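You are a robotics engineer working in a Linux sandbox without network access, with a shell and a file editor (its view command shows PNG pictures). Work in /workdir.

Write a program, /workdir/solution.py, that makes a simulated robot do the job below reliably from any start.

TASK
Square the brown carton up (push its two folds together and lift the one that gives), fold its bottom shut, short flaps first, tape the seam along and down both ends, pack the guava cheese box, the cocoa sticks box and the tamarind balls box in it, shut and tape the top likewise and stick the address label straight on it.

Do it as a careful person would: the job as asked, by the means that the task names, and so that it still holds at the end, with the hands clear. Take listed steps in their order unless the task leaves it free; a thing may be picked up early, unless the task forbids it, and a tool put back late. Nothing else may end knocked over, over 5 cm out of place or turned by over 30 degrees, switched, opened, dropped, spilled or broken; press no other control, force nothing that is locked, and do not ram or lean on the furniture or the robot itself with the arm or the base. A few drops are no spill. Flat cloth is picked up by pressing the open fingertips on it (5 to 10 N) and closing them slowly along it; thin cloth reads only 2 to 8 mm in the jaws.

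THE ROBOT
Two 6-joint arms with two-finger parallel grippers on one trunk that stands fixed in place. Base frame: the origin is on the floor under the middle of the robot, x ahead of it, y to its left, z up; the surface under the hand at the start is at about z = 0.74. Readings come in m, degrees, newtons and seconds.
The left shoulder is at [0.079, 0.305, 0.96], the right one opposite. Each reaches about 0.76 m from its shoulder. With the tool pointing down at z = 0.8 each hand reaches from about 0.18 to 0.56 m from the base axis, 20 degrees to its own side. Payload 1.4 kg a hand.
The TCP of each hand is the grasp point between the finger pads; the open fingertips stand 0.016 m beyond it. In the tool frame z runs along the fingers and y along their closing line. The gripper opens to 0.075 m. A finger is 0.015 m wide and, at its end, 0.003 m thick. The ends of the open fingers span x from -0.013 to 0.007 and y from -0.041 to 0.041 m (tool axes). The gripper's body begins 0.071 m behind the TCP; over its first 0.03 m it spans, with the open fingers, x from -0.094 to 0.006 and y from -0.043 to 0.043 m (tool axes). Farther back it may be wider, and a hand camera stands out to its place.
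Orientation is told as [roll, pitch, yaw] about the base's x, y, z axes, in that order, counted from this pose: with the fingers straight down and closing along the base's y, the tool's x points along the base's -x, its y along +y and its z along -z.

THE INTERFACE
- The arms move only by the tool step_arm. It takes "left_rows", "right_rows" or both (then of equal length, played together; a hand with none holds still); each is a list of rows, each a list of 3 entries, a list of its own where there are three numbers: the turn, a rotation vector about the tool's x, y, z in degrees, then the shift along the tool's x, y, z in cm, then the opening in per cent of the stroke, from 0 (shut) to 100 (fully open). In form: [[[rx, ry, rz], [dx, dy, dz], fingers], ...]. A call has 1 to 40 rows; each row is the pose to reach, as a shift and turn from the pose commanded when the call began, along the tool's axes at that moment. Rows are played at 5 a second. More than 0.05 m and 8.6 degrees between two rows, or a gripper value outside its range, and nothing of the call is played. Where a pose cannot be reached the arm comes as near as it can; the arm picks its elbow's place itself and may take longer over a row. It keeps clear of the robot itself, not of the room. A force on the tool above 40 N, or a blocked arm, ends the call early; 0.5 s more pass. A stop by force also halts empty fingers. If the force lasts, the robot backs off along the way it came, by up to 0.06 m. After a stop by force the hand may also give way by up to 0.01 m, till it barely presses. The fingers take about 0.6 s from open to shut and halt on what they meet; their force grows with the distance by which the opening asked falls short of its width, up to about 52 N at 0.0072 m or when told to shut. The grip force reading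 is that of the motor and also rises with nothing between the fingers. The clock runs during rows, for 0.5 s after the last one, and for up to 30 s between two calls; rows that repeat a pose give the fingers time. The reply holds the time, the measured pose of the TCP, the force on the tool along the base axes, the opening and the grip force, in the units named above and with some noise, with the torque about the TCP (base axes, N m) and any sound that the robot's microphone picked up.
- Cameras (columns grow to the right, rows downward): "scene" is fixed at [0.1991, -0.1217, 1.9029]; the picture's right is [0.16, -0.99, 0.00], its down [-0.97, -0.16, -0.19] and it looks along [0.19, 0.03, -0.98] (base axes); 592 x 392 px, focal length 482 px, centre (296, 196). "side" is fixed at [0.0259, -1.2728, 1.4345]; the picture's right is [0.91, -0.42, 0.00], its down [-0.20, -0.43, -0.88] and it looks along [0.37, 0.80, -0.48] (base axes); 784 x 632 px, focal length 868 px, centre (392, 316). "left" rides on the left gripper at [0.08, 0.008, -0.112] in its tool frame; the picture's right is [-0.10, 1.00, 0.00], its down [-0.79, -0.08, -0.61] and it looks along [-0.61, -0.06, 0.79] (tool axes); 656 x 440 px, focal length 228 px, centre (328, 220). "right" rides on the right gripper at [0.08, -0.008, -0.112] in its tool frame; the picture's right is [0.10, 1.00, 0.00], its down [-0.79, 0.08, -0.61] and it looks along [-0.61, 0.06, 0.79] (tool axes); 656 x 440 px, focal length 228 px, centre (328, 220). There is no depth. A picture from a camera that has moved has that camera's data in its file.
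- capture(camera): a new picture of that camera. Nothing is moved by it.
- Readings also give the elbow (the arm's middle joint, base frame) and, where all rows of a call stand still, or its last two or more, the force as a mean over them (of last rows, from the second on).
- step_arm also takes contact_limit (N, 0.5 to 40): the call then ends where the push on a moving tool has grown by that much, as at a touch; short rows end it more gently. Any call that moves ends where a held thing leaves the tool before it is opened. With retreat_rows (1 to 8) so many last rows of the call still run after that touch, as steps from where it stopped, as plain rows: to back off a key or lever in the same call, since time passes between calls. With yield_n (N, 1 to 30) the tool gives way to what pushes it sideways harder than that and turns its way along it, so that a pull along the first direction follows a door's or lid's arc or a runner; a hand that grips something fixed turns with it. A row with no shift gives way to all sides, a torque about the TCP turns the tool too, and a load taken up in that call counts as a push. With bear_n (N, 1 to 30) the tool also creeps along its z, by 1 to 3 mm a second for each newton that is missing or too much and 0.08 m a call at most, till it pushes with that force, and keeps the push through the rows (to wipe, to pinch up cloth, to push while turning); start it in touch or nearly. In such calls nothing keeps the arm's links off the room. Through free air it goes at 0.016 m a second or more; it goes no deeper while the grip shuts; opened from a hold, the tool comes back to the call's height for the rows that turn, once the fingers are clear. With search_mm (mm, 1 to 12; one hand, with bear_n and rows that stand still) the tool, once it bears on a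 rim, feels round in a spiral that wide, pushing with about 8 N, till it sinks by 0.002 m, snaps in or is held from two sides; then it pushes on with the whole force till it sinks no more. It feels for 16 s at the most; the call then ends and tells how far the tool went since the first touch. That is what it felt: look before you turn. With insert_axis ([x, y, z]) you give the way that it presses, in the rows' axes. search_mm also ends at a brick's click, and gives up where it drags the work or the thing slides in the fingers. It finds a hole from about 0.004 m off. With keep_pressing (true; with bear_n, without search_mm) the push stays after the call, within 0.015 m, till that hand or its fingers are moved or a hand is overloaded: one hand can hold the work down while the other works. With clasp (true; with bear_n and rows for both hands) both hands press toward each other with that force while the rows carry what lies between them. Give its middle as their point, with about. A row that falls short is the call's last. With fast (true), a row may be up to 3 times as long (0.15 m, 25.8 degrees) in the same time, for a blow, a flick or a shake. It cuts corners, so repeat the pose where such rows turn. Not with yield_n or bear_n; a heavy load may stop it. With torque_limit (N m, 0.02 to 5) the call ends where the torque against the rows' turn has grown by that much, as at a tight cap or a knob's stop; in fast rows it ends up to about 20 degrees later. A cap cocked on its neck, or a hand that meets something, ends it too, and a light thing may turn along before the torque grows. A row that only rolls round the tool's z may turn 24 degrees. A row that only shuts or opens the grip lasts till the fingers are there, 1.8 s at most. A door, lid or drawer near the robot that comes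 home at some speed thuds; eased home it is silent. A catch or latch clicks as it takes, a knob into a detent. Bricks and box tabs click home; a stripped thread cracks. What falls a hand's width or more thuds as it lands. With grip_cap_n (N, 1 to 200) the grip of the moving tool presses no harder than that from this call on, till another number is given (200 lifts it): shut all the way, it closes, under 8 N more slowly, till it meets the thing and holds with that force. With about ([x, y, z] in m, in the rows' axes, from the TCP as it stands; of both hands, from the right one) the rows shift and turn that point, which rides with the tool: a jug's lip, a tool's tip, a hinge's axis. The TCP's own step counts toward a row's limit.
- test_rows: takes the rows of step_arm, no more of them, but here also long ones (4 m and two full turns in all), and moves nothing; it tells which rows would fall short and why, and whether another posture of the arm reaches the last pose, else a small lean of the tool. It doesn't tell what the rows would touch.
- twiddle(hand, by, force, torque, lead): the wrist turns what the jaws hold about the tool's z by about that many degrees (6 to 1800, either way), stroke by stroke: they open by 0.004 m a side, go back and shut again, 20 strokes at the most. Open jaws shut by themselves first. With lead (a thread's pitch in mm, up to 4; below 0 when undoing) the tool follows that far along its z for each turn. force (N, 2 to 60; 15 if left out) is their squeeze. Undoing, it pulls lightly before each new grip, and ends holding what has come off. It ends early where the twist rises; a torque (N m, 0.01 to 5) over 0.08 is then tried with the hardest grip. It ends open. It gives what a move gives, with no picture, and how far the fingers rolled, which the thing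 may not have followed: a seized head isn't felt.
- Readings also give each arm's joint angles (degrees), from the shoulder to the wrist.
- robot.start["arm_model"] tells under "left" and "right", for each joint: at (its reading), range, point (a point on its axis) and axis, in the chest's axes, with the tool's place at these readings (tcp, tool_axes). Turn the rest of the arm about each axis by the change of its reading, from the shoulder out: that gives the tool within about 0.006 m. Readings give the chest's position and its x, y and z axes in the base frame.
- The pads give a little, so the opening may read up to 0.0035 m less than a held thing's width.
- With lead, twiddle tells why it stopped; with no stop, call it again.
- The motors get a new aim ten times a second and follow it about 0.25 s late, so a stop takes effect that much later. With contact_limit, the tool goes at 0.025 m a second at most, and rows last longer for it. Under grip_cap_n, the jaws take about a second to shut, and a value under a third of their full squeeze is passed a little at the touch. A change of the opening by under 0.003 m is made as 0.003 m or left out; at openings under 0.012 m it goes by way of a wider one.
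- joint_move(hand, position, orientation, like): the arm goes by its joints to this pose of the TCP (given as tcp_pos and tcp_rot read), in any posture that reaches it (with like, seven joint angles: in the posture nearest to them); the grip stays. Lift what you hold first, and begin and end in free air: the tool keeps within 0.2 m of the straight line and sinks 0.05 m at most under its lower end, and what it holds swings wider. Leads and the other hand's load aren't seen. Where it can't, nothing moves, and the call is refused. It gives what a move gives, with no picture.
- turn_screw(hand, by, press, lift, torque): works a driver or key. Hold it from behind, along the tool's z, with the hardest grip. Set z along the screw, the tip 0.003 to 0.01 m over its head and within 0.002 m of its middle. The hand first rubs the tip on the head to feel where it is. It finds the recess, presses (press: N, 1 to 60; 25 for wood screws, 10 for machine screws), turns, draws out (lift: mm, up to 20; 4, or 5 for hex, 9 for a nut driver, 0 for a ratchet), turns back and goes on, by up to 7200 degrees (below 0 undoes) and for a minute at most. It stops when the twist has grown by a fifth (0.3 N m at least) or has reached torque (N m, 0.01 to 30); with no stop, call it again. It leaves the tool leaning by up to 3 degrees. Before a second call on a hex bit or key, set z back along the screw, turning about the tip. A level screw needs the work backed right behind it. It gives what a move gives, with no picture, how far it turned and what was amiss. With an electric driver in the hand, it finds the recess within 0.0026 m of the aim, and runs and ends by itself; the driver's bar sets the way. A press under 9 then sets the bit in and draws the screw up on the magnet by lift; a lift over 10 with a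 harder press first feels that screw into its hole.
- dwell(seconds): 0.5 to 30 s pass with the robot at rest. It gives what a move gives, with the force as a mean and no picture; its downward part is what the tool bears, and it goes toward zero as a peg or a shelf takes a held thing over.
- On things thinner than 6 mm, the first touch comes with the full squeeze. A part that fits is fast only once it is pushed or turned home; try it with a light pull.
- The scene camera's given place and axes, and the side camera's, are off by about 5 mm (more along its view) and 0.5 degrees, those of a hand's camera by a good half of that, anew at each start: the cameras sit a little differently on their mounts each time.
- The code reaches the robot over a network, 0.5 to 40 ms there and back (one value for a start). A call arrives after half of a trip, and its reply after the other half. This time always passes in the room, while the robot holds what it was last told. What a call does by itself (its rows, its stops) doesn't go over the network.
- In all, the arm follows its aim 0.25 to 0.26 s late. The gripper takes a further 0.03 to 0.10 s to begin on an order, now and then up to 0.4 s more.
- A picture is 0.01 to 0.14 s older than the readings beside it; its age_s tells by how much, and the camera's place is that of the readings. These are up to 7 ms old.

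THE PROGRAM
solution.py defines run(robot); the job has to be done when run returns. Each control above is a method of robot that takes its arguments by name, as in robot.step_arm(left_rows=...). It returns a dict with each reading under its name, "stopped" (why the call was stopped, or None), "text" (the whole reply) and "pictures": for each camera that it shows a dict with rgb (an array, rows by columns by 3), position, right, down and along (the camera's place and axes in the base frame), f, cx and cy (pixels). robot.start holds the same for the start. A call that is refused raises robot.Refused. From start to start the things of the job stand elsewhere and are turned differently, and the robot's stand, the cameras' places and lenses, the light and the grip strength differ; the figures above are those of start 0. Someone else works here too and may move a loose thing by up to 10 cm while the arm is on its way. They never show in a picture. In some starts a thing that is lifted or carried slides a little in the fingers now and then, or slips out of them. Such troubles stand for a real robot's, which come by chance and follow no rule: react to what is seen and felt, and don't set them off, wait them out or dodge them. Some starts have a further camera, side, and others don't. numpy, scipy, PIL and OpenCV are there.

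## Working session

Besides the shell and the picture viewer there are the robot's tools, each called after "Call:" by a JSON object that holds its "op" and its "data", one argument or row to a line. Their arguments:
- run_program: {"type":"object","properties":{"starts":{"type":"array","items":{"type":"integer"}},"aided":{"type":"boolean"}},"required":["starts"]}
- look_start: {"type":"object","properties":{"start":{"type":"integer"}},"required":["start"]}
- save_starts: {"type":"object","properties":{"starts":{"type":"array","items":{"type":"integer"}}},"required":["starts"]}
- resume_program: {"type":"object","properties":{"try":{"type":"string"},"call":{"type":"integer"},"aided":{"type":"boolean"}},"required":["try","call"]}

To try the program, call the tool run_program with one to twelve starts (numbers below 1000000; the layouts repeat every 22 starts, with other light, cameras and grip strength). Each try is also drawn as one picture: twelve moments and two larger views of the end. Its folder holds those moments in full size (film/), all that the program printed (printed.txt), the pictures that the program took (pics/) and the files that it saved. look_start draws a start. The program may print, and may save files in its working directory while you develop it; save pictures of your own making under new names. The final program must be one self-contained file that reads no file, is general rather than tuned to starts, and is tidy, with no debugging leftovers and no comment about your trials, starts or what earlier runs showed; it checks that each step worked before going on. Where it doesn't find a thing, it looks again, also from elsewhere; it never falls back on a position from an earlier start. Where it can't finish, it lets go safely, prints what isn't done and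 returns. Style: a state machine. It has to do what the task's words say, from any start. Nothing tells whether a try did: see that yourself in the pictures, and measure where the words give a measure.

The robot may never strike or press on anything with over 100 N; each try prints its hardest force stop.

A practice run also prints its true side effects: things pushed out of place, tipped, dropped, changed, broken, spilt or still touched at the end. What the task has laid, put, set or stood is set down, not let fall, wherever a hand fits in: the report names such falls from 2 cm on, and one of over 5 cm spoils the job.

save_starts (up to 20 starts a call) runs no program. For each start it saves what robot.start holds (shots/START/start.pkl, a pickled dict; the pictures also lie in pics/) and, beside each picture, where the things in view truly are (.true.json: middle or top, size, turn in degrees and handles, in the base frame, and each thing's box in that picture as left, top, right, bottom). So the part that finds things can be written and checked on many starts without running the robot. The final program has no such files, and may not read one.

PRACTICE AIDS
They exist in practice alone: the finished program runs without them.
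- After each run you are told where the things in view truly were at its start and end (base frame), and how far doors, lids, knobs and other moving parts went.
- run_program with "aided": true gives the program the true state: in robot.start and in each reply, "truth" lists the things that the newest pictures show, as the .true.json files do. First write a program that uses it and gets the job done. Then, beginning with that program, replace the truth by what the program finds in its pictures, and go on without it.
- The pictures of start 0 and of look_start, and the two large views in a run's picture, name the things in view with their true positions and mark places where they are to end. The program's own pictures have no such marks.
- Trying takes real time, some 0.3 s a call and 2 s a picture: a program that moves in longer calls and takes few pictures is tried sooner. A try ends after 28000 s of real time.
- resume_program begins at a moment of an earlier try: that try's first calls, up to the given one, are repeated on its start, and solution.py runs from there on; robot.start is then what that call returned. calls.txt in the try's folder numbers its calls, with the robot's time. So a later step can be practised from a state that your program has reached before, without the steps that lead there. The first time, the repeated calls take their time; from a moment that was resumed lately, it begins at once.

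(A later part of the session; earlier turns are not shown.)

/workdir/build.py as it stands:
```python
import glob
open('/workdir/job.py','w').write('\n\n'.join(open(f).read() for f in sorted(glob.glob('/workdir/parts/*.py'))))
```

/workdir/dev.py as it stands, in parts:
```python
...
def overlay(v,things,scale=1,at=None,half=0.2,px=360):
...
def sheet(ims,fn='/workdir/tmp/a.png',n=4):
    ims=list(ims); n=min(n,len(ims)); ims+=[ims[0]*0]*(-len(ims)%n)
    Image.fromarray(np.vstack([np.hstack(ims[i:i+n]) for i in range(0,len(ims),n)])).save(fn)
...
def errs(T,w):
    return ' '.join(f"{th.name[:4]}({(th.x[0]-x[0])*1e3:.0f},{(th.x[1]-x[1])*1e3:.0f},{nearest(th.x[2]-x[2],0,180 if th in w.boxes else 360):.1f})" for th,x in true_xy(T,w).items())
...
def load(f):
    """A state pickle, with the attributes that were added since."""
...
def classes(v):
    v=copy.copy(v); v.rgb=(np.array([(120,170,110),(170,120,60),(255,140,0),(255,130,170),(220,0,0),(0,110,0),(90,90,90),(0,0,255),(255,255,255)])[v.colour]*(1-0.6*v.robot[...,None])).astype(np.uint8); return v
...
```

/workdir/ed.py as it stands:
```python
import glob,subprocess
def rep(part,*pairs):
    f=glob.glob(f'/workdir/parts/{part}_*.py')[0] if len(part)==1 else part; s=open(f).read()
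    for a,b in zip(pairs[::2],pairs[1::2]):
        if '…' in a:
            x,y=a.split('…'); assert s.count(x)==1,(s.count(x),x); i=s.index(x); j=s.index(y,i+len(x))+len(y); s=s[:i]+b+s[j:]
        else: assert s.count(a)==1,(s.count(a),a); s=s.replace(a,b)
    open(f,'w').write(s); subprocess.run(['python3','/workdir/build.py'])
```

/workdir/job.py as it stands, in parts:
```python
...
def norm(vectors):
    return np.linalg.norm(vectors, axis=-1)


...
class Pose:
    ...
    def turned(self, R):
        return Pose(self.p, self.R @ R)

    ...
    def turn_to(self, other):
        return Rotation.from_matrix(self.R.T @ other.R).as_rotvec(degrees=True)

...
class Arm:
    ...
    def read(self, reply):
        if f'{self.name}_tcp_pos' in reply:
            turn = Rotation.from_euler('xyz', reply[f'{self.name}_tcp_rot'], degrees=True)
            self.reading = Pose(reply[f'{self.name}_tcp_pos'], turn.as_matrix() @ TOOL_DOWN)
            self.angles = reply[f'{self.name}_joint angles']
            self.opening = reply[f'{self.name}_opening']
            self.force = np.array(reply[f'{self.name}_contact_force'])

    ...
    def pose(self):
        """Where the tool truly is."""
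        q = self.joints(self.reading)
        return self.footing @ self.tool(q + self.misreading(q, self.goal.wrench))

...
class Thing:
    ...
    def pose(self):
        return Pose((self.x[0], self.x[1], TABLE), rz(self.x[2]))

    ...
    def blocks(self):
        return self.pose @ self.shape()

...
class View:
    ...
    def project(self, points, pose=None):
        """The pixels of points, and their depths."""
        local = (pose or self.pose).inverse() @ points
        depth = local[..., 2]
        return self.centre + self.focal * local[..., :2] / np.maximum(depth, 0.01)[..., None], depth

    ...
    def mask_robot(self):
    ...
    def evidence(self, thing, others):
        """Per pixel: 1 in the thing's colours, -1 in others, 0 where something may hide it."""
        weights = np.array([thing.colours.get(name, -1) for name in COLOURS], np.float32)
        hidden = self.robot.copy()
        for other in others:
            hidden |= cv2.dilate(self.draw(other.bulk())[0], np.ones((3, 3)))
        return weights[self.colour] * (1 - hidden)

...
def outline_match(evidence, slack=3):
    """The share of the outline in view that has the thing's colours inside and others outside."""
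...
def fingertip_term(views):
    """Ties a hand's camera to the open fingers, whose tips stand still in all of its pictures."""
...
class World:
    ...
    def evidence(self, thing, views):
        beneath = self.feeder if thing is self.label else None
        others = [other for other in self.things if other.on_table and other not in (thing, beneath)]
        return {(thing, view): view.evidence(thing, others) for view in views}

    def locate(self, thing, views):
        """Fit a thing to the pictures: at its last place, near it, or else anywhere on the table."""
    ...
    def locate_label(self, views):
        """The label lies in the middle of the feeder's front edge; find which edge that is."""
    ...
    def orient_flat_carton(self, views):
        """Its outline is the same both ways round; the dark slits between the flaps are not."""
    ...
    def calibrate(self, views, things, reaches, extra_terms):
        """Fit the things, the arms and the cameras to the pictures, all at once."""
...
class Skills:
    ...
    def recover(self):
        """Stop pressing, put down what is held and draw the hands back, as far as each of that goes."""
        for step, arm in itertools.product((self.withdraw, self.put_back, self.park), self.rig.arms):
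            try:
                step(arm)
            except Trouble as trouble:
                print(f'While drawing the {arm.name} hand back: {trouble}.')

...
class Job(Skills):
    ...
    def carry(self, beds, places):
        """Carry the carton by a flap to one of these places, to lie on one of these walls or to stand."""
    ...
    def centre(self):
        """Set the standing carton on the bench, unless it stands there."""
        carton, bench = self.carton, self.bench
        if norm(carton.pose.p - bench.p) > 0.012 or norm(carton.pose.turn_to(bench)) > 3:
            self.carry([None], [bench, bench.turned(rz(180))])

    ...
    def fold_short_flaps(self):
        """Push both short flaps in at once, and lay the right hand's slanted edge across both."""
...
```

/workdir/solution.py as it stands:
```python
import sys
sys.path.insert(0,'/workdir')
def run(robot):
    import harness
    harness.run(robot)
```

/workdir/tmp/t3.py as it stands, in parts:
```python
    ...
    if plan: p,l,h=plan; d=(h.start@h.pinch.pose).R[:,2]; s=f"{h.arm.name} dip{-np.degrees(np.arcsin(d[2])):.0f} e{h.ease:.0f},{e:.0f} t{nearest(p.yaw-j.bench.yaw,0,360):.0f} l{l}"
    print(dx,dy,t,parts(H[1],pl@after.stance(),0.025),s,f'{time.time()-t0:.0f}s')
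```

```bash
cd /workdir && cp solution.py stub.py && cat > tmp/sv.py <<'E'
from dev import *
for s in (1,5,3,4):
    w,t,views,T=pickle.load(open(f'/workdir/runs/095_start{s}/im/0047.pkl','rb'))
    print(s,errs(T,w))
    own=list({v.owner:0 for v in views})
    for o in own: print('  ',o.x)
    for th in w.things:
        print('  ',th.name[:6],th.on_table,' '.join(f'{outline_match(w.evidence(th,[v])):.1f}' for v in views))
    if s in(1,5): sheet([cv2.resize(overlay(v,w.things),(400,268)) for v in views[:1]+views[1:21:2]+views[-1:]],f'/workdir/tmp/a{s}.png')
E
cd tmp && python3 -c "import sys; sys.path.insert(0,'/workdir'); exec(open('sv.py').read())"
```

```text
1 tape(-10,5,0.2) addr(-421,-176,4.0) brow(-2,4,-179.1) guav(7,-1,0.1) coco(2,0,-1.8) tama(6,-2,24.0)
   [ 0.001 -0.001  0.014 -0.36   0.277  0.2  ]
   [-0.482  0.372 -0.344  1.647  1.884  0.549 -0.002 -0.001  0.008  1.22  -1.094 -0.002  0.001  0.002 -0.132 -0.232 -0.04 ]
   [ 0.118 -0.004  0.029  2.707 -1.044 -0.522  0.003  0.002 -0.007  1.275 -1.425  0.002  0.001  0.001  0.202 -0.021 -0.011]
   brown  True 0.8 0.0 0.0 0.9 0.5 0.6 0.7 0.8 0.9 0.9 0.5 0.9 0.6 0.7 0.6 0.8 0.7 0.7 0.8 0.9 0.7
   tape g True 0.8 0.0 0.0 0.5 0.0 0.6 0.4 0.6 0.6 0.2 0.4 0.3 0.0 0.6 0.6 0.6 0.7 0.7 0.1 0.4 0.0
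   label  True 0.4 0.3 0.2 0.5 0.5 0.0 0.0 0.2 0.0 0.0 0.1 0.1 0.1 0.0 0.0 0.0 0.0 0.0 0.0 0.0 0.1
   guava  True 0.3 0.0 0.0 0.3 0.0 0.0 0.0 0.0 0.0 0.0 0.0 0.2 0.3 0.3 0.0 0.0 0.0 0.0 0.0 0.0 0.0
   cocoa  True 0.8 0.0 0.4 0.9 0.7 0.0 0.0 0.4 0.0 0.0 0.2 0.1 0.0 0.0 0.0 0.0 0.0 0.0 0.0 0.0 0.1
   tamari True 0.3 0.0 0.0 0.1 0.1 0.0 0.0 0.2 0.0 0.1 0.0 0.2 0.4 0.3 0.0 0.0 0.0 0.0 0.0 0.0 0.0
5 tape(-2,12,-0.2) addr(-562,-139,4.0) brow(-1,9,-179.9) guav(-1,4,0.6) coco(1,6,1.0) tama(-6,2,-0.6)
   [-0.002 -0.001  0.006 -0.081 -0.266 -0.016]
   [ 0.068 -0.122  0.014  0.538 -0.815  0.448  0.002  0.003  0.006  0.862 -0.711  0.001 -0.002  0.003 -0.291 -0.052 -0.006]
   [ 0.333  0.219  0.734 -1.186  0.374  3.151 -0.003 -0.003  0.001  1.685 -1.104 -0.003  0.    -0.    -0.115  0.069  0.198]
   brown  True 1.0 0.9 0.8 0.9 0.0 0.6 0.7 0.0 0.9 0.8 0.0 0.9 0.9 0.8 0.9 0.9 0.9 0.8 0.9 0.9 0.8
   tape g True 0.8 0.6 0.4 0.6 0.0 0.0 0.5 0.0 0.5 0.0 0.0 0.7 0.3 0.6 0.0 0.4 0.7 0.4 0.8 0.7 0.5
   label  True 0.6 0.6 0.0 0.0 0.4 0.5 0.3 0.5 0.0 0.1 0.9 0.0 0.0 0.0 0.2 0.0 0.0 0.0 0.0 0.0 0.0
   guava  True 0.8 0.6 0.0 0.0 0.3 0.0 0.3 0.6 0.0 0.2 0.4 0.0 0.0 0.0 0.0 0.0 0.0 0.0 0.0 0.0 0.0
   cocoa  True 0.8 0.8 0.0 0.1 0.0 0.5 0.0 0.8 0.0 0.1 0.7 0.1 0.1 0.0 0.2 0.1 0.1 0.0 0.0 0.0 0.0
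   tamari True 0.6 0.1 0.0 0.0 0.0 0.0 0.6 0.1 0.0 0.2 0.0 0.0 0.1 0.0 0.2 0.1 0.2 0.0 0.0 0.0 0.0
3 tape(1,2,1.0) addr(-684,-173,-11.0) brow(0,3,0.5) guav(-2,2,-0.4) coco(-1,3,0.2) tama(4,-5,0.2)
   [ 0.001 -0.001  0.005  0.164  0.301  0.093]
   [-0.071  0.133 -0.36   0.819  1.23  -1.525  0.    -0.001 -0.006  0.225 -1.219 -0.003 -0.002 -0.002 -0.091  0.004 -0.075]
   [ 0.036  0.449  0.183 -0.235  0.934 -3.552  0.     0.001 -0.001 -0.212 -1.229 -0.    -0.001 -0.003  0.151  0.395  0.081]
   brown  True 1.0 0.9 0.9 0.0 0.9 0.9 0.9 0.8 1.0 0.8 0.9 0.9 0.9 0.9 0.9 0.9 0.9 0.9 0.9 1.0 0.9
   tape g True 0.8 0.0 0.5 0.0 0.7 0.3 0.6 0.0 0.7 0.0 0.6 0.6 0.0 0.6 0.7 0.8 0.8 0.9 0.7 0.8 0.7
   label  True 0.7 0.9 0.4 0.9 0.6 0.0 0.0 0.7 0.0 0.8 0.0 0.7 0.7 0.0 0.5 0.2 0.0 0.0 0.0 0.8 0.0
   guava  True 0.7 0.0 0.7 0.6 0.0 0.0 0.0 0.6 0.0 0.8 0.0 0.6 0.0 0.8 0.8 0.0 0.0 0.0 0.0 0.5 0.6
   cocoa  True 0.8 0.6 0.6 0.8 0.0 0.6 0.0 0.8 0.0 0.8 0.0 0.6 0.7 0.3 0.6 0.8 0.0 0.0 0.9 0.8 0.0
   tamari True 0.6 0.1 0.3 0.0 0.0 0.0 0.0 0.2 0.0 0.4 0.0 0.4 0.6 0.2 0.4 0.0 0.0 0.0 0.0 0.0 0.0
4 tape(7,8,-0.2) addr(-493,-140,0.0) brow(7,6,-179.2) guav(6,7,0.4) coco(10,6,-1.4) tama(-2,-5,4.0)
   [-0.001 -0.     0.001 -0.041 -0.815  0.613]
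   [ 0.08   0.254  0.435 -0.655 -0.316  3.078  0.003  0.001 -0.005  1.146 -2.614 -0.001  0.002 -0.001  0.124 -0.107 -0.103]
   [ 0.527 -0.784  1.306 -3.017  0.151  1.069 -0.003 -0.002 -0.012  0.528 -2.288 -0.001 -0.003 -0.005  0.041  0.148 -0.069]
   brown  True 1.0 0.9 0.9 0.9 0.9 0.9 0.9 0.9 0.9 0.8 0.9 0.8 0.9 0.9 0.8 0.9 0.7 0.8 0.0 1.0 0.9
   tape g True 0.8 0.0 0.5 0.3 0.1 0.0 0.6 0.1 0.5 0.6 0.6 0.2 0.8 0.0 0.8 0.5 0.5 0.0 0.8 0.3 0.0
   label  True 0.6 0.8 0.4 0.0 0.0 0.4 0.0 0.8 0.0 0.3 0.1 0.3 0.0 0.4 0.0 0.4 0.0 0.0 0.0 0.4 0.3
   guava  True 0.8 0.9 0.0 0.0 0.0 0.7 0.0 0.9 0.0 0.0 0.8 0.0 0.0 0.0 0.0 0.8 0.0 0.0 0.0 0.0 0.0
   cocoa  True 0.6 0.6 0.0 0.0 0.0 0.5 0.0 0.7 0.0 0.0 0.4 0.0 0.0 0.5 0.0 0.4 0.0 0.0 0.0 0.0 0.0
   tamari True 0.0 0.0 0.0 0.0 0.0 0.0 0.0 0.0 0.0 0.0 0.1 0.0 0.0 0.0 0.0 0.4 0.0 0.0 0.0 0.0 0.0
```

View /workdir/tmp/a1.png

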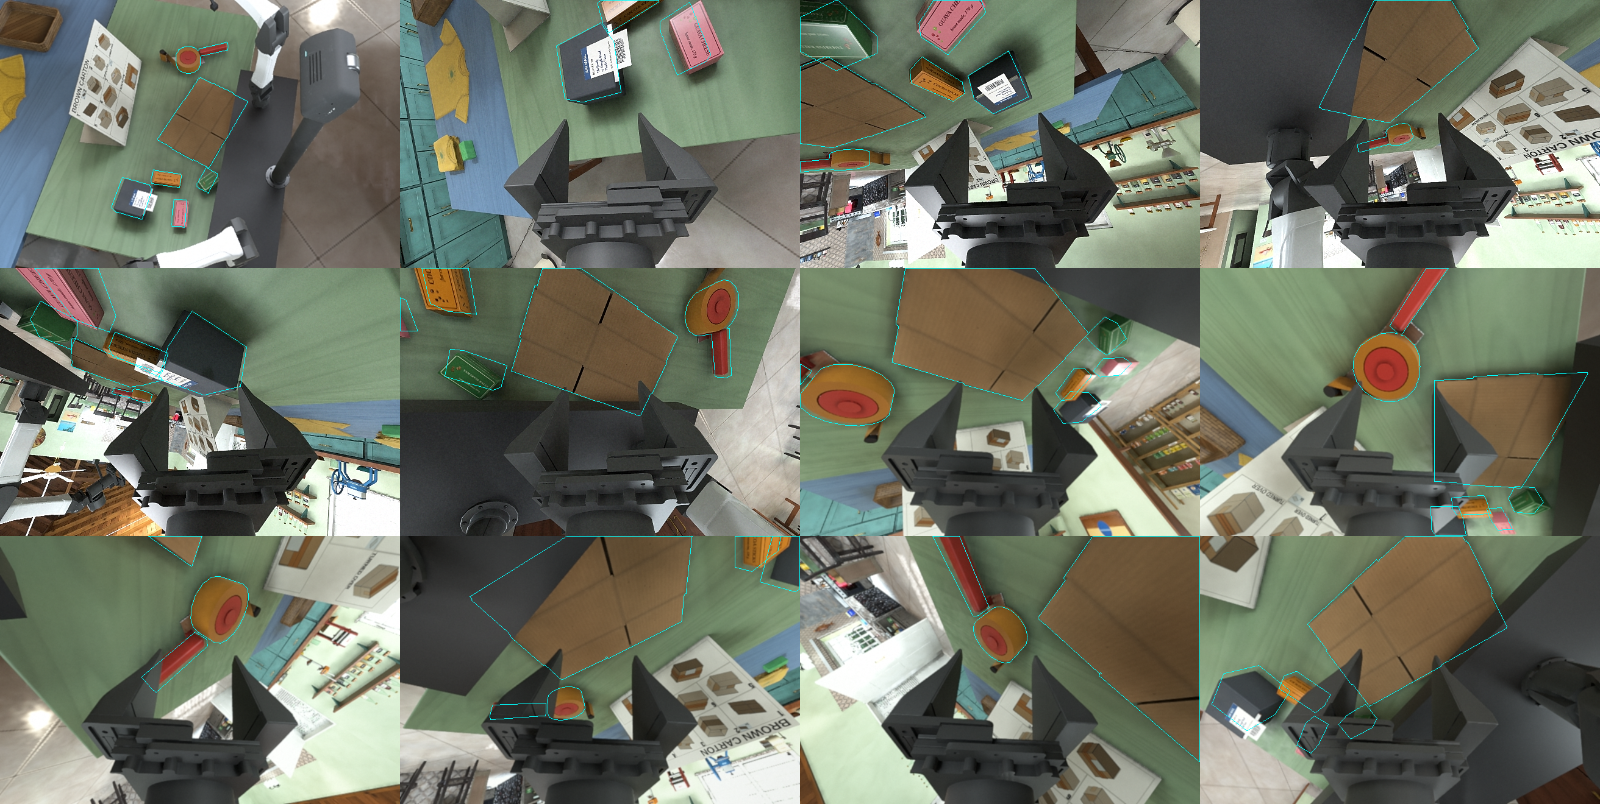

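```bash
cd /workdir && cat parts/b_arm.py
```

```text
# ------------------------------------------------------------------------------ the arms

FULL_OPENING = 0.075
FINGER = np.vstack([[(0, .002, .012, .004), (-.002, .003, 0, .007), (-.004, .005, -.016, .009),
                     (-.024, .005, -.018, .008)],
                    beads((-.006, .011, -.036), (-.04, .011, -.038), .012, 3),
                    beads((-.005, .014, -.056), (-.084, .014, -.058), .012, 4)])
PALM = np.vstack([beads((-.008, y, -.08), (-.08, y, -.08), .014, 4) for y in (-.03, 0, .03)]
                 + [beads((-.044, 0, -.11), (-.044, 0, -.175), .033, 3), [(-.08, 0, -.1, .018)]])
CAMERA = np.array([0.08, 0.0, -0.112])
STALK = np.vstack([beads((0, 0, -.126), (.06, 0, -.123), .009, 5), [(.088, 0, -.122, .021)]])


class Arm:
    """One arm: its kinematics, its calibration and its last readings.

    Joints are yaw, shoulder, elbow, wrist pitch, wrist swing and roll. The calibration x holds
    the six joints' offsets, the shift and the tilt of the arm's foot, and the shift and the turn
    of the camera on its mount.
    """

    UPPER, FORE, WRIST, HAND, OFFSET, BEND = 0.264, 0.2522, 0.074, 0.1663, 0.0439, 13.76
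    LOW = np.array([-148.0, -88, 24, -88, -88, -118])
    HIGH = np.array([148.0, 118, 175, 88, 88, 118])
    SERVO_GIVE = np.array([0.2, 0.2, 0.2, 4.2, 4.2, 4.2])
    GEAR_GIVE = np.array([0.04, 0.04, 0.04, 0.4, 0.4, 0.4])
    GEAR_PLAY = np.array([0, 0, 0, 0.12, 0.12, 0.12])
    LINK_WEIGHTS = np.array([13.7, 9.8, 4.4, 3.9, 5.9])

    def __init__(self, name):
        self.name = name
        self.side = 1 if name == 'left' else -1
        self.base = np.array([0.06, 0.3 * self.side, 0.96])
        self.x = np.zeros(17)
        self.sigma = np.array([0.4, 0.4, 0.4, 0.8, 1.2, 3.0] + [0.003] * 3 + [0.3, 0.8]
                              + [0.003, 0.003, 0.006] + [0.3] * 3)
        self.trim = np.zeros(6)
        self.jaws = FULL_OPENING
        self.load = self.grip = None
        self.reading = self.angles = self.opening = self.force = None
        self.goal = self.sent = None
        self.in_step = False

    def read(self, reply):
        if f'{self.name}_tcp_pos' in reply:
            turn = Rotation.from_euler('xyz', reply[f'{self.name}_tcp_rot'], degrees=True)
            self.reading = Pose(reply[f'{self.name}_tcp_pos'], turn.as_matrix() @ TOOL_DOWN)
            self.angles = reply[f'{self.name}_joint angles']
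            self.opening = reply[f'{self.name}_opening']
            self.force = np.array(reply[f'{self.name}_contact_force'])

    @property
    def cargo(self):
        """The bulk of the thing held, as balls in the tool's frame."""
        return placed(self.grip.inverse(), self.load.balls) if self.load else np.zeros((0, 4))

    def bearing(self, point):
        return heading(point - self.base)

    def upright(self, point):
        """The fingertips on a point of the table, and the tool as upright as the reach allows."""
        dip = np.interp(norm((point - self.base)[:2]), (0.16, 0.26, 0.43, 0.56), (112, 92, 92, 67))
        return tip_at(point, aim(self.bearing(point), dip))

    def joints(self, pose):
        wrist = pose @ (-self.OFFSET, 0, -self.HAND) - self.base
        yaw = heading(wrist)
        R = rz(-yaw) @ pose.R
        pitch = nearest(heading((R[2, 2], R[0, 2])), 120, 360)
        swing = math.degrees(math.asin(np.clip(R[1, 2], -1, 1)))
        roll = heading((ry(pitch) @ rx(-swing)).T @ R[:, 0])
        c, s = cos_sin(pitch)
        out, up = math.hypot(*wrist[:2]) - 0.02 - self.WRIST * s, wrist[2] - self.WRIST * c
        stretch = (out ** 2 + up ** 2 - self.UPPER ** 2 - self.FORE ** 2) / (2 * self.UPPER * self.FORE)
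        bend = math.degrees(math.acos(np.clip(stretch, -1, 1)))
        c, s = cos_sin(bend)
        shoulder = heading((up, out)) - heading((self.UPPER + self.FORE * c, self.FORE * s))
        elbow = bend + self.BEND
        return np.array([yaw, shoulder, elbow, pitch - shoulder - elbow, swing, roll])

    def slack(self, pose):
        """By how many degrees the pose stays within the joints' ranges."""
        q = self.joints(pose) - self.x[:6]
        return min((q - self.LOW).min(), (self.HIGH - q).min())

    def chain(self, q):
        """The places of shoulder, elbow and both wrist joints, the wrist's axes and the tool."""
        plane = rz(q[0])
        wrist_axes = plane @ ry(q[1] + q[2] + q[3])
        shoulder = self.base + 0.02 * plane[:, 0]
        elbow = shoulder + self.UPPER * plane @ ry(q[1])[:, 2]
        wrist = elbow + self.FORE * plane @ ry(q[1] + q[2] - self.BEND)[:, 2]
        knuckle = wrist + self.WRIST * wrist_axes[:, 2]
        R = wrist_axes @ rx(-q[4]) @ rz(q[5])
        tool = Pose(knuckle + R @ (self.OFFSET, 0, self.HAND), R)
        return shoulder, elbow, wrist, knuckle, wrist_axes, tool

    def tool(self, q):
        return self.chain(q)[-1]

    def torques(self, q, wrench):
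        """The joint torques that bear the links, and those that bear the cargo and the wrench."""
        shoulder, elbow, wrist, knuckle, wrist_axes, tool = self.chain(q)
        axes = np.array([UP] + [wrist_axes[:, 1]] * 3 + [-wrist_axes[:, 0], tool.R[:, 2]])
        pivots = np.array([self.base, shoulder, elbow, wrist, knuckle, knuckle])
        middles = np.array([(shoulder + elbow) / 2, (elbow + wrist) / 2, (wrist + knuckle) / 2,
                            knuckle + 0.02 * axes[5], knuckle + 0.08 * axes[5]])
        rise = np.cross(axes[:, None], middles - pivots[:, None])[..., 2]
        loads = np.cross(axes, tool.p - pivots) @ wrench[:3] + axes @ wrench[3:]
        if self.load:
            loads += self.load.weight * np.cross(axes, tool @ self.cargo[:, :3].mean(0) - pivots)[:, 2]
        return np.triu(rise, -1) @ self.LINK_WEIGHTS, loads

    def misreading(self, q, wrench):
        """True joint angles less read ones."""
        torque = sum(self.torques(q, wrench))
        return self.x[:6] - self.GEAR_GIVE * torque - self.GEAR_PLAY * np.tanh(torque / 0.05)

    @property
    def footing(self):
        """What takes a pose of the arm as drawn to that of the arm as mounted."""
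        return Pose(self.base + self.x[6:9], rx(self.x[9]) @ ry(self.x[10])) @ Pose(-self.base)

    def order(self, pose):
        """The pose to command so that the tool truly comes to this one and exerts its wrench."""
        q = self.joints(self.footing.inverse() @ pose)
        give = self.SERVO_GIVE * self.torques(q, pose.wrench)[1]
        return self.tool(q - self.misreading(q, pose.wrench) + give + self.trim)

    @property
    def pose(self):
        """Where the tool truly is."""
        q = self.joints(self.reading)
        return self.footing @ self.tool(q + self.misreading(q, self.goal.wrench))

    def balls(self, q, jaws=None):
        """The arm's bulk: upper arm (6 balls), forearm (6), wrist (4), hand, camera and cargo."""
        shoulder, elbow, wrist, knuckle, wrist_axes, tool = self.chain(q)
        finger = FINGER + (0, (self.jaws if jaws is None else jaws) / 2, 0, 0)
        hand = np.vstack([PALM, finger, finger * (1, -1, 1, 1), STALK, self.cargo])
        hump = elbow - 0.06 * rz(q[0]) @ ry(q[1] + q[2])[:, 0]
        motor = -wrist_axes[:, 0]
        return np.vstack([beads(shoulder, elbow, 0.045, 6),
                          beads(hump, (5 * wrist + hump) / 6, 0.053, 6),
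                          beads(wrist, (wrist + knuckle) / 2, 0.04, 2),
                          beads(knuckle + 0.045 * motor, knuckle + 0.072 * motor, 0.035, 2),
                          placed(tool, hand)])
```

```bash
cd /workdir && cat > tmp/sv2.py <<'E'
from dev import *
ims=[]
for s in (1,5,3,4):
    w,t,views,T=pickle.load(open(f'/workdir/runs/095_start{s}/im/0047.pkl','rb'))
    t=w.boxes[2]
    def size(v):
        p,d=v.project(t.pose.p); ok=(p>25).all() and (p<np.array(v.size[::-1])-25).all() and d>0.05 and not v.robot[int(p[1]),int(p[0])]
        return v.focal/d*ok
    vs=[views[0]]+sorted(views[1:],key=size)[-3:]
    ims+=[overlay(u,[t] if u is not v else [],at=t.blocks().mean((0,1)),half=0.08,px=200) for v in vs for u in(v,classes(v))]
sheet(ims,n=8)
E
cp tmp/sv2.py ./_t.py && python3 _t.py
```

```text
(no output)
```

View /workdir/tmp/a.png

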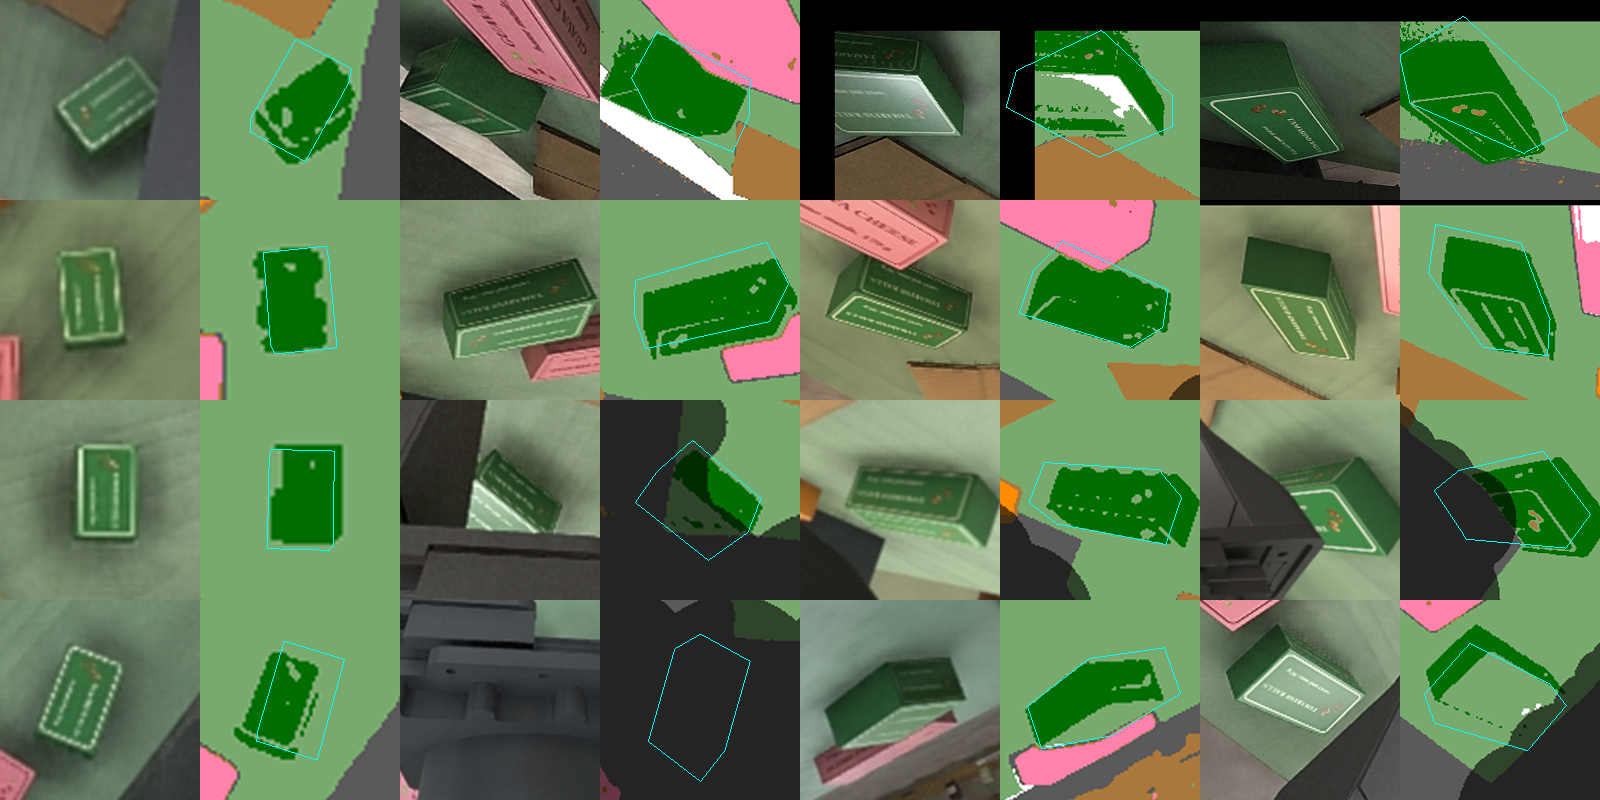

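```bash
cd /workdir && cat > _t.py <<'E'
from dev import *
s=sys.argv[1]
w,t,views,T=pickle.load(open(f'/workdir/runs/095_start{s}/im/0047.pkl','rb'))
own=list({v.owner:0 for v in views})
for o in own: o.x[:]=0
for v in views: v.mask_robot()
for th in w.things: th.on_table=False
t0=time.time()
for th in w.things: w.locate(th,views[:1])
def rep(tag): print(s,tag,f'{time.time()-t0:.0f}s',errs(T,w),[round(outline_match(w.evidence(th,views)),2) for th in w.things])
rep('scene')
fingers=[fingertip_term([v for v in views if v.owner is a]) for a in own[1:]]
w.calibrate(views,[w.carton],(30,20,12),fingers); rep('carton')
w.calibrate(views,[t for t in w.things if t.on_table],(20,14,10,7,5),fingers); rep('all')
print([w.locate(th,views) for th in w.things],w.locate_label(views)); w.orient_flat_carton(views); rep('loc')
w.calibrate(views,w.things+[w.label],(6,4,3,2,2),fingers); rep('final')
for o in own: print('  ',o.x)
E
(python3 _t.py 1; python3 _t.py 3) > tmp/o1 & (python3 _t.py 5; python3 _t.py 4) > tmp/o2; wait; cat tmp/o1 tmp/o2 | sed 's/np.float64//g'
```

```text
1 scene 6s tape(4,-4,0.9) addr(-421,-176,4.0) brow(9,-3,-177.9) guav(7,-1,0.1) coco(7,-2,-0.2) tama(6,-2,24.0) [(0.25), (0.26), (0.34), (0.21), (0.24), (0.18)]
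1 carton 7s tape(4,-4,0.9) addr(-421,-176,4.0) brow(-1,2,-178.8) guav(7,-1,0.1) coco(7,-2,-0.2) tama(6,-2,24.0) [(0.79), (0.21), (0.31), (0.15), (0.29), (0.23)]
1 all 10s tape(-11,-0,0.8) addr(-421,-176,4.0) brow(-5,-2,-178.8) guav(-7,0,0.0) coco(-7,0,-0.2) tama(-4,-1,9.6) [(0.7), (0.77), (0.77), (0.84), (0.95), (0.47)]
[True, True, True, True, True, True] True
1 loc 38s tape(-11,0,0.8) addr(-7,-0,0.1) brow(-3,-2,1.0) guav(-7,-0,0.3) coco(-7,0,-0.2) tama(-7,-0,0.0) [(0.74), (0.78), (0.77), (0.84), (0.95), (0.69)]
1 final 40s tape(-12,0,1.3) addr(-9,0,0.2) brow(-9,-0,0.7) guav(-9,0,0.1) coco(-9,0,-0.6) tama(-9,1,-0.5) [(0.85), (0.79), (0.78), (0.86), (0.95), (0.73)]
   [ 0.001 -0.002  0.002 -0.288  0.535 -0.224]
   [-0.635 -0.329  0.207  1.476  1.719  0.526 -0.    -0.002 -0.     0.129 -0.042 -0.002 -0.001  0.001 -0.258 -0.325  0.021]
   [ 0.23   0.277 -0.421  3.154 -1.142 -0.82   0.002  0.002 -0.004 -0.122 -0.582  0.002  0.001  0.001  0.178 -0.099  0.038]
3 scene 5s tape(1,-6,0.1) addr(-684,-173,-11.0) brow(4,-7,0.4) guav(1,-7,-1.0) coco(3,-4,0.0) tama(4,-5,0.2) [(0.38), (0.23), (0.35), (0.31), (0.3), (0.25)]
3 carton 6s tape(1,-6,0.1) addr(-684,-173,-11.0) brow(-0,3,0.5) guav(1,-7,-1.0) coco(3,-4,0.0) tama(4,-5,0.2) [(0.98), (0.34), (0.4), (0.36), (0.42), (0.28)]
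3 all 8s tape(0,2,0.8) addr(-684,-173,-11.0) brow(0,2,0.5) guav(-2,2,-0.5) coco(-1,3,0.0) tama(-2,2,0.3) [(0.99), (0.75), (0.85), (0.9), (0.95), (0.79)]
[True, True, True, True, True, True] True
3 loc 30s tape(0,2,0.8) addr(-2,3,-0.1) brow(0,2,0.5) guav(-2,2,-0.3) coco(-1,3,0.1) tama(-2,2,0.5) [(0.99), (0.75), (0.84), (0.91), (0.93), (0.77)]
3 final 32s tape(1,3,0.9) addr(-2,3,-0.1) brow(0,3,0.5) guav(-2,2,-0.3) coco(-1,3,0.3) tama(-2,2,0.7) [(0.99), (0.75), (0.85), (0.89), (0.94), (0.77)]
   [ 0.    -0.002  0.     0.162  0.385 -0.132]
   [-0.125  0.304 -0.028  0.293  1.425 -1.233  0.001 -0.001 -0.003  0.129 -0.977 -0.003 -0.002 -0.001 -0.087  0.065 -0.379]
   [ 0.043  0.441  0.386 -0.51   0.937 -3.318  0.     0.001 -0.    -0.208 -1.184 -0.    -0.    -0.003  0.216  0.459 -0.106]
5 scene 5s tape(-8,7,0.2) addr(-562,-139,4.0) brow(-7,3,-179.7) guav(-3,3,-0.7) coco(-5,4,1.5) tama(-6,2,-0.6) [(0.36), (0.45), (0.29), (0.55), (0.52), (0.32)]
5 carton 6s tape(-8,7,0.2) addr(-562,-139,4.0) brow(-0,8,-179.8) guav(-3,3,-0.7) coco(-5,4,1.5) tama(-6,2,-0.6) [(0.93), (0.33), (0.19), (0.42), (0.34), (0.36)]
5 all 9s tape(1,6,-0.1) addr(-562,-139,4.0) brow(1,3,-179.7) guav(1,1,0.6) coco(1,3,0.8) tama(1,2,0.1) [(0.83), (0.8), (0.48), (0.87), (0.93), (0.8)]
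[True, True, True, True, True, True] True
5 loc 23s tape(1,6,-0.5) addr(1,1,0.4) brow(1,3,0.1) guav(2,1,0.4) coco(1,3,0.9) tama(2,2,1.1) [(0.93), (0.79), (0.49), (0.88), (0.94), (0.78)]
5 final 25s tape(-1,3,-0.1) addr(-0,0,0.4) brow(-0,2,-0.6) guav(-0,1,0.1) coco(-1,1,0.2) tama(-1,1,0.5) [(0.98), (0.81), (0.77), (0.92), (0.94), (0.82)]
   [-0.003 -0.001  0.     0.161  0.029 -0.208]
   [ 0.334 -0.091 -0.108  0.056 -1.188  0.924  0.002  0.001 -0.     0.091 -0.153  0.002 -0.001  0.001 -0.108 -0.132 -0.178]
   [-0.085  0.356  0.446 -0.956  0.381  3.368 -0.001 -0.001  0.002 -0.143 -0.889 -0.003 -0.    -0.001 -0.147  0.169 -0.028]
4 scene 5s tape(-7,-5,0.4) addr(-493,-140,0.0) brow(-7,-7,-178.5) guav(-5,-8,0.3) coco(-5,-6,1.2) tama(-2,-5,4.0) [(0.31), (0.18), (0.21), (0.47), (0.17), (0.37)]
4 carton 6s tape(-7,-5,0.4) addr(-493,-140,0.0) brow(7,5,-179.1) guav(-5,-8,0.3) coco(-5,-6,1.2) tama(-2,-5,4.0) [(0.96), (0.16), (0.05), (0.11), (0.1), (0.14)]
4 all 9s tape(7,5,-0.5) addr(-493,-140,0.0) brow(7,3,-178.8) guav(6,4,-0.1) coco(7,4,0.5) tama(6,3,-0.3) [(0.94), (0.79), (0.78), (0.97), (0.93), (0.74)]
[True, True, True, True, True, True] True
4 loc 23s tape(7,5,-0.5) addr(7,3,0.4) brow(7,3,1.2) guav(6,4,-0.0) coco(8,4,0.3) tama(6,4,-0.7) [(0.82), (0.79), (0.79), (0.95), (0.92), (0.75)]
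4 final 26s tape(4,4,0.4) addr(4,3,0.2) brow(5,2,0.4) guav(3,3,0.1) coco(4,3,0.4) tama(3,3,0.1) [(0.99), (0.8), (0.85), (0.96), (0.92), (0.78)]
   [-0.006 -0.001 -0.003 -0.072 -0.385 -0.12 ]
   [ 0.293  0.218  0.391 -0.531 -0.261  2.97   0.005 -0.001 -0.     0.407 -1.062  0.     0.001 -0.001 -0.01  -0.317 -0.142]
   [ 0.184 -0.167  0.898 -2.868  0.089  1.333 -0.002 -0.    -0.001 -0.052 -1.12  -0.001 -0.001 -0.005  0.236  0.284 -0.479]
```

```bash
cd /workdir && python3 - <<'E'
from ed import rep
rep('h',"""            world.calibrate(views, [self.carton], (30, 20, 12, 8, 5), fingers)
""","""            world.calibrate(views, [self.carton], (30, 20, 12), fingers)
            for reaches in ((20, 14, 10, 7, 5), (10, 7, 5)):
                world.calibrate(views, [thing for thing in world.things if thing.on_table], reaches, fingers)
                world.orient_flat_carton(views)
""","""        world.orient_flat_carton(views)
        world.calibrate(views, world.things + [self.label]""","""        world.calibrate(views, world.things + [self.label]""")
E
for s in 3 4; do S=$s N=14 ./G 095; tail -n 18 runs/095_start$s/calls.txt | cut -c1-150; done
```

```text
== runs/095_start3
[538] t=919 fold the top shut
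 [545] brown .76 [.428 -.105] -90.3 | [.428 -.106 .792] 89.0 w89.9 b 90 90 90 _ top 1 -1 9 1
 [556] brown .78 [.429 -.101] -90.1 | [.428 -.104 .792] 90.0 w_ b 90 90 90 90 top 88 -1 89 1
 [578] brown .85 [.427 -.103] -89.9 | [.428 -.104 .792] 90.0 w89.9 b 90 90 90 _ top 86 48 86 46
 shape .91 [.427 -.103] -90 91 88 45 88 46 90 90 90 86
[578] t=993 tape the top
 [582] tape .83 [.492 -.581] 34.5 | [.493 -.584 34]
 [592] brown .90 [.427 -.103] -89.6 | [.428 -.104 .792] 90.0 w89.9 b _ 90 90 _ top 86 48 86 46
 [598] heard: rip, snap, rip
 [600] heard: snap, rip
 [606] roll [-0 0 0] 5 of 3 open .0219
 TROUBLE: the tape did not take ['tape:1956', 'roll:55', 'roll:1482']
 [610] peek trouble [.427 -.103 .792] 90.0 w89.9 b _ 90 _ _ top 90 90 90 90 l err [0 1 -6] F [-0 -1 22] r err [-1 -0 -4] F [0 -0 -7]
[610] t=1036 end, real 1234 cpu 92
593 1018.1 s step_arm
594 1019.0 s step_arm
595 1020.4 s step_arm
596 1024.8 s step_arm
597 1025.9 s step_arm
598 1027.7 s step_arm
599 1028.6 s step_arm
600 1029.5 s step_arm
601 1030.5 s step_arm
602 1031.4 s step_arm
603 1032.3 s step_arm
604 1033.2 s step_arm
605 1034.2 s step_arm
606 1035.5 s step_arm
607 1035.5 s capture
608 1035.8 s capture
609 1035.9 s capture
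610 1036.1 s capture
== runs/095_start4
 [480] brown .92 [.432 -.103] -88.2 | [.426 -.107 .792] 92.0 w89.8 b 90 90 90 _ top 1 -1 6 0
[485] t=842 fold the top shut
 [492] brown .84 [.43 -.104] -88.2 | [.426 -.107 .792] 92.0 w89.8 b 90 _ 90 _ top 1 -1 6 0
 [503] brown .82 [.431 -.103] -88.1 | [.426 -.107 .792] 92.0 w_ b 90 90 90 90 top 90 -1 91 0
 [525] brown .93 [.43 -.105] -88.0 | [.426 -.107 .792] 92.0 w89.8 b 90 90 90 _ top 87 48 86 43
 shape .97 [.431 -.108] -88 93 87 46 88 44 90 90 90 89
[525] t=913 tape the top
 [529] tape .78 [.477 -.579] 30.2 | [.472 -.583 30]
 [539] brown .93 [.43 -.103] -87.3 | [.426 -.107 .792] 92.0 w89.8 b _ _ 90 _ top 87 48 86 43
 [547] heard: snap, rip
 [553] roll [-0 0 0] 4 of 3 open .0219
 TROUBLE: the tape did not take ['tape:1956', 'roll:55', 'roll:1482']
 [557] peek trouble [.426 -.107 .792] 92.0 w89.8 b 90 90 _ 90 top 90 90 90 90 l err [-1 1 -4] F [0 -0 22] r err [0 -0 -3] F [1 0 -4]
[557] t=956 end, real 1231 cpu 134
540 938.8 s step_arm
541 939.8 s step_arm
542 941.1 s step_arm
543 945.0 s step_arm
544 946.3 s step_arm
545 948.1 s step_arm
546 949.0 s step_arm
547 949.9 s step_arm
548 950.9 s step_arm
549 951.8 s step_arm
550 952.7 s step_arm
551 953.6 s step_arm
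552 954.5 s step_arm
553 955.9 s step_arm
554 955.9 s capture
555 956.1 s capture
556 956.2 s capture
557 956.3 s capture
```

```bash
cd /workdir && cat > _t.py <<'E'
from dev import *
best=[]
for s in (1,5,3,4):
    w,t,views,T=pickle.load(open(f'/workdir/runs/095_start{s}/im/0047.pkl','rb'))
    L=w.leaflet[:4]
    for v in views:
        p,d=v.project(L)
        if d.min()>0.05 and (p>-20).all() and (p<np.array(v.size[::-1])+20).all():
            c=p.mean(0).astype(int)
            m=np.zeros(v.size,np.uint8); cv2.fillConvexPoly(m,cv2.convexHull(p.astype(np.int32)),1)
            best.append(((m*(1-v.robot)).sum(),v,p))
best.sort(key=lambda b:-b[0])
ims=[]
for a,v,p in best[:2]:
    H=cv2.getPerspectiveTransform(p.astype(np.float32),np.float32([[600,620],[600,20],[20,620],[20,20]]))
    ims.append(cv2.warpPerspective(v.rgb,H,(620,640),flags=cv2.INTER_CUBIC))
sheet(ims)
E
python3 _t.py
```

```text
/workdir/_t.py:12: RuntimeWarning: overflow encountered in scalar negative
  best.sort(key=lambda b:-b[0])
```

View /workdir/tmp/a.png

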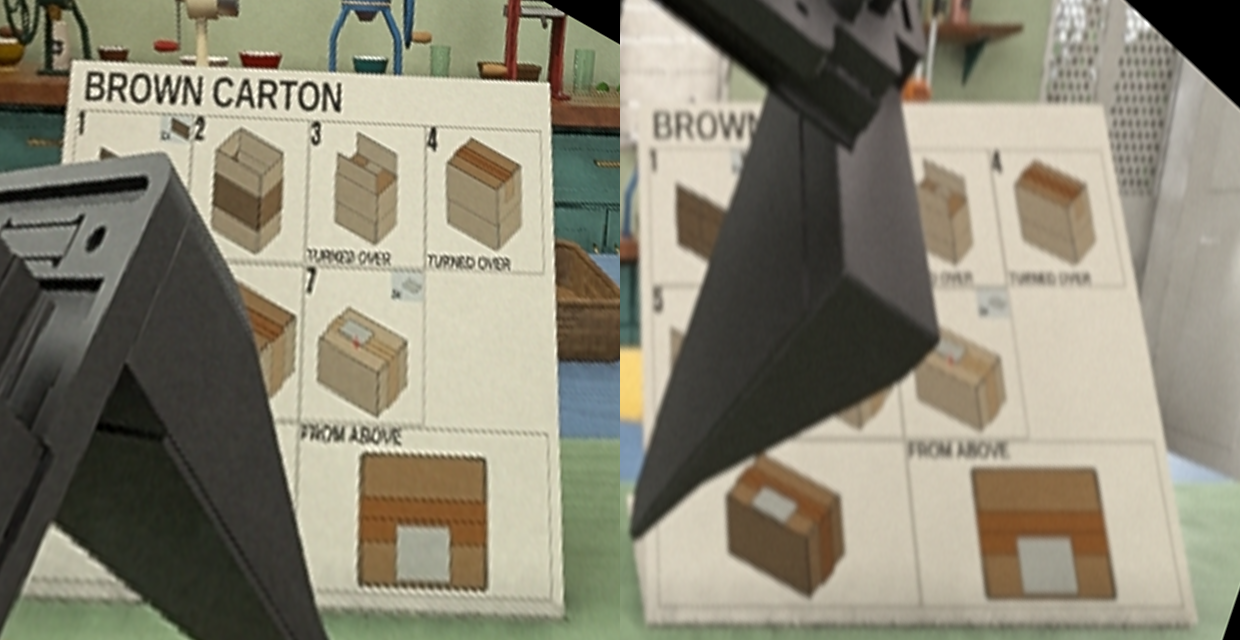

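```bash
cd /workdir && python3 - <<'E'
from ed import rep
rep('g',"(END, -0.052, 103)","(END, -0.043, 103)",
"""        if rig.heard.count('rip') < rips - 1 or 'snap' in rig.heard:""","""        if rig.heard.count('rip') - rig.heard.count('snap') < rips - 1:""")
rep('h',"""            except Moved:
                setbacks[state] += 1
""","""            except Moved:
                setbacks[state] += 1
                if self.right.load:
                    self.recover()
""",
"""    def centre(self):…self.carry([None], [bench, bench.turned(rz(180))])""",'''    def centre(self, slack=0.012):
        """Set the standing carton on the bench, unless it stands there."""
        carton, bench = self.carton, self.bench
        if max(norm(carton.pose.p - bench.p), norm(carton.pose.turn_to(bench)) / 250) > slack:
            self.carry([None], [bench, bench.turned(rz(180))])''',
"""        self.centre()
        self.fold_short_flaps()""","""        self.centre(0.025)
        self.fold_short_flaps()""")
E
echo '{"fails":2}' > cfg.json
```

```text
(no output)
```

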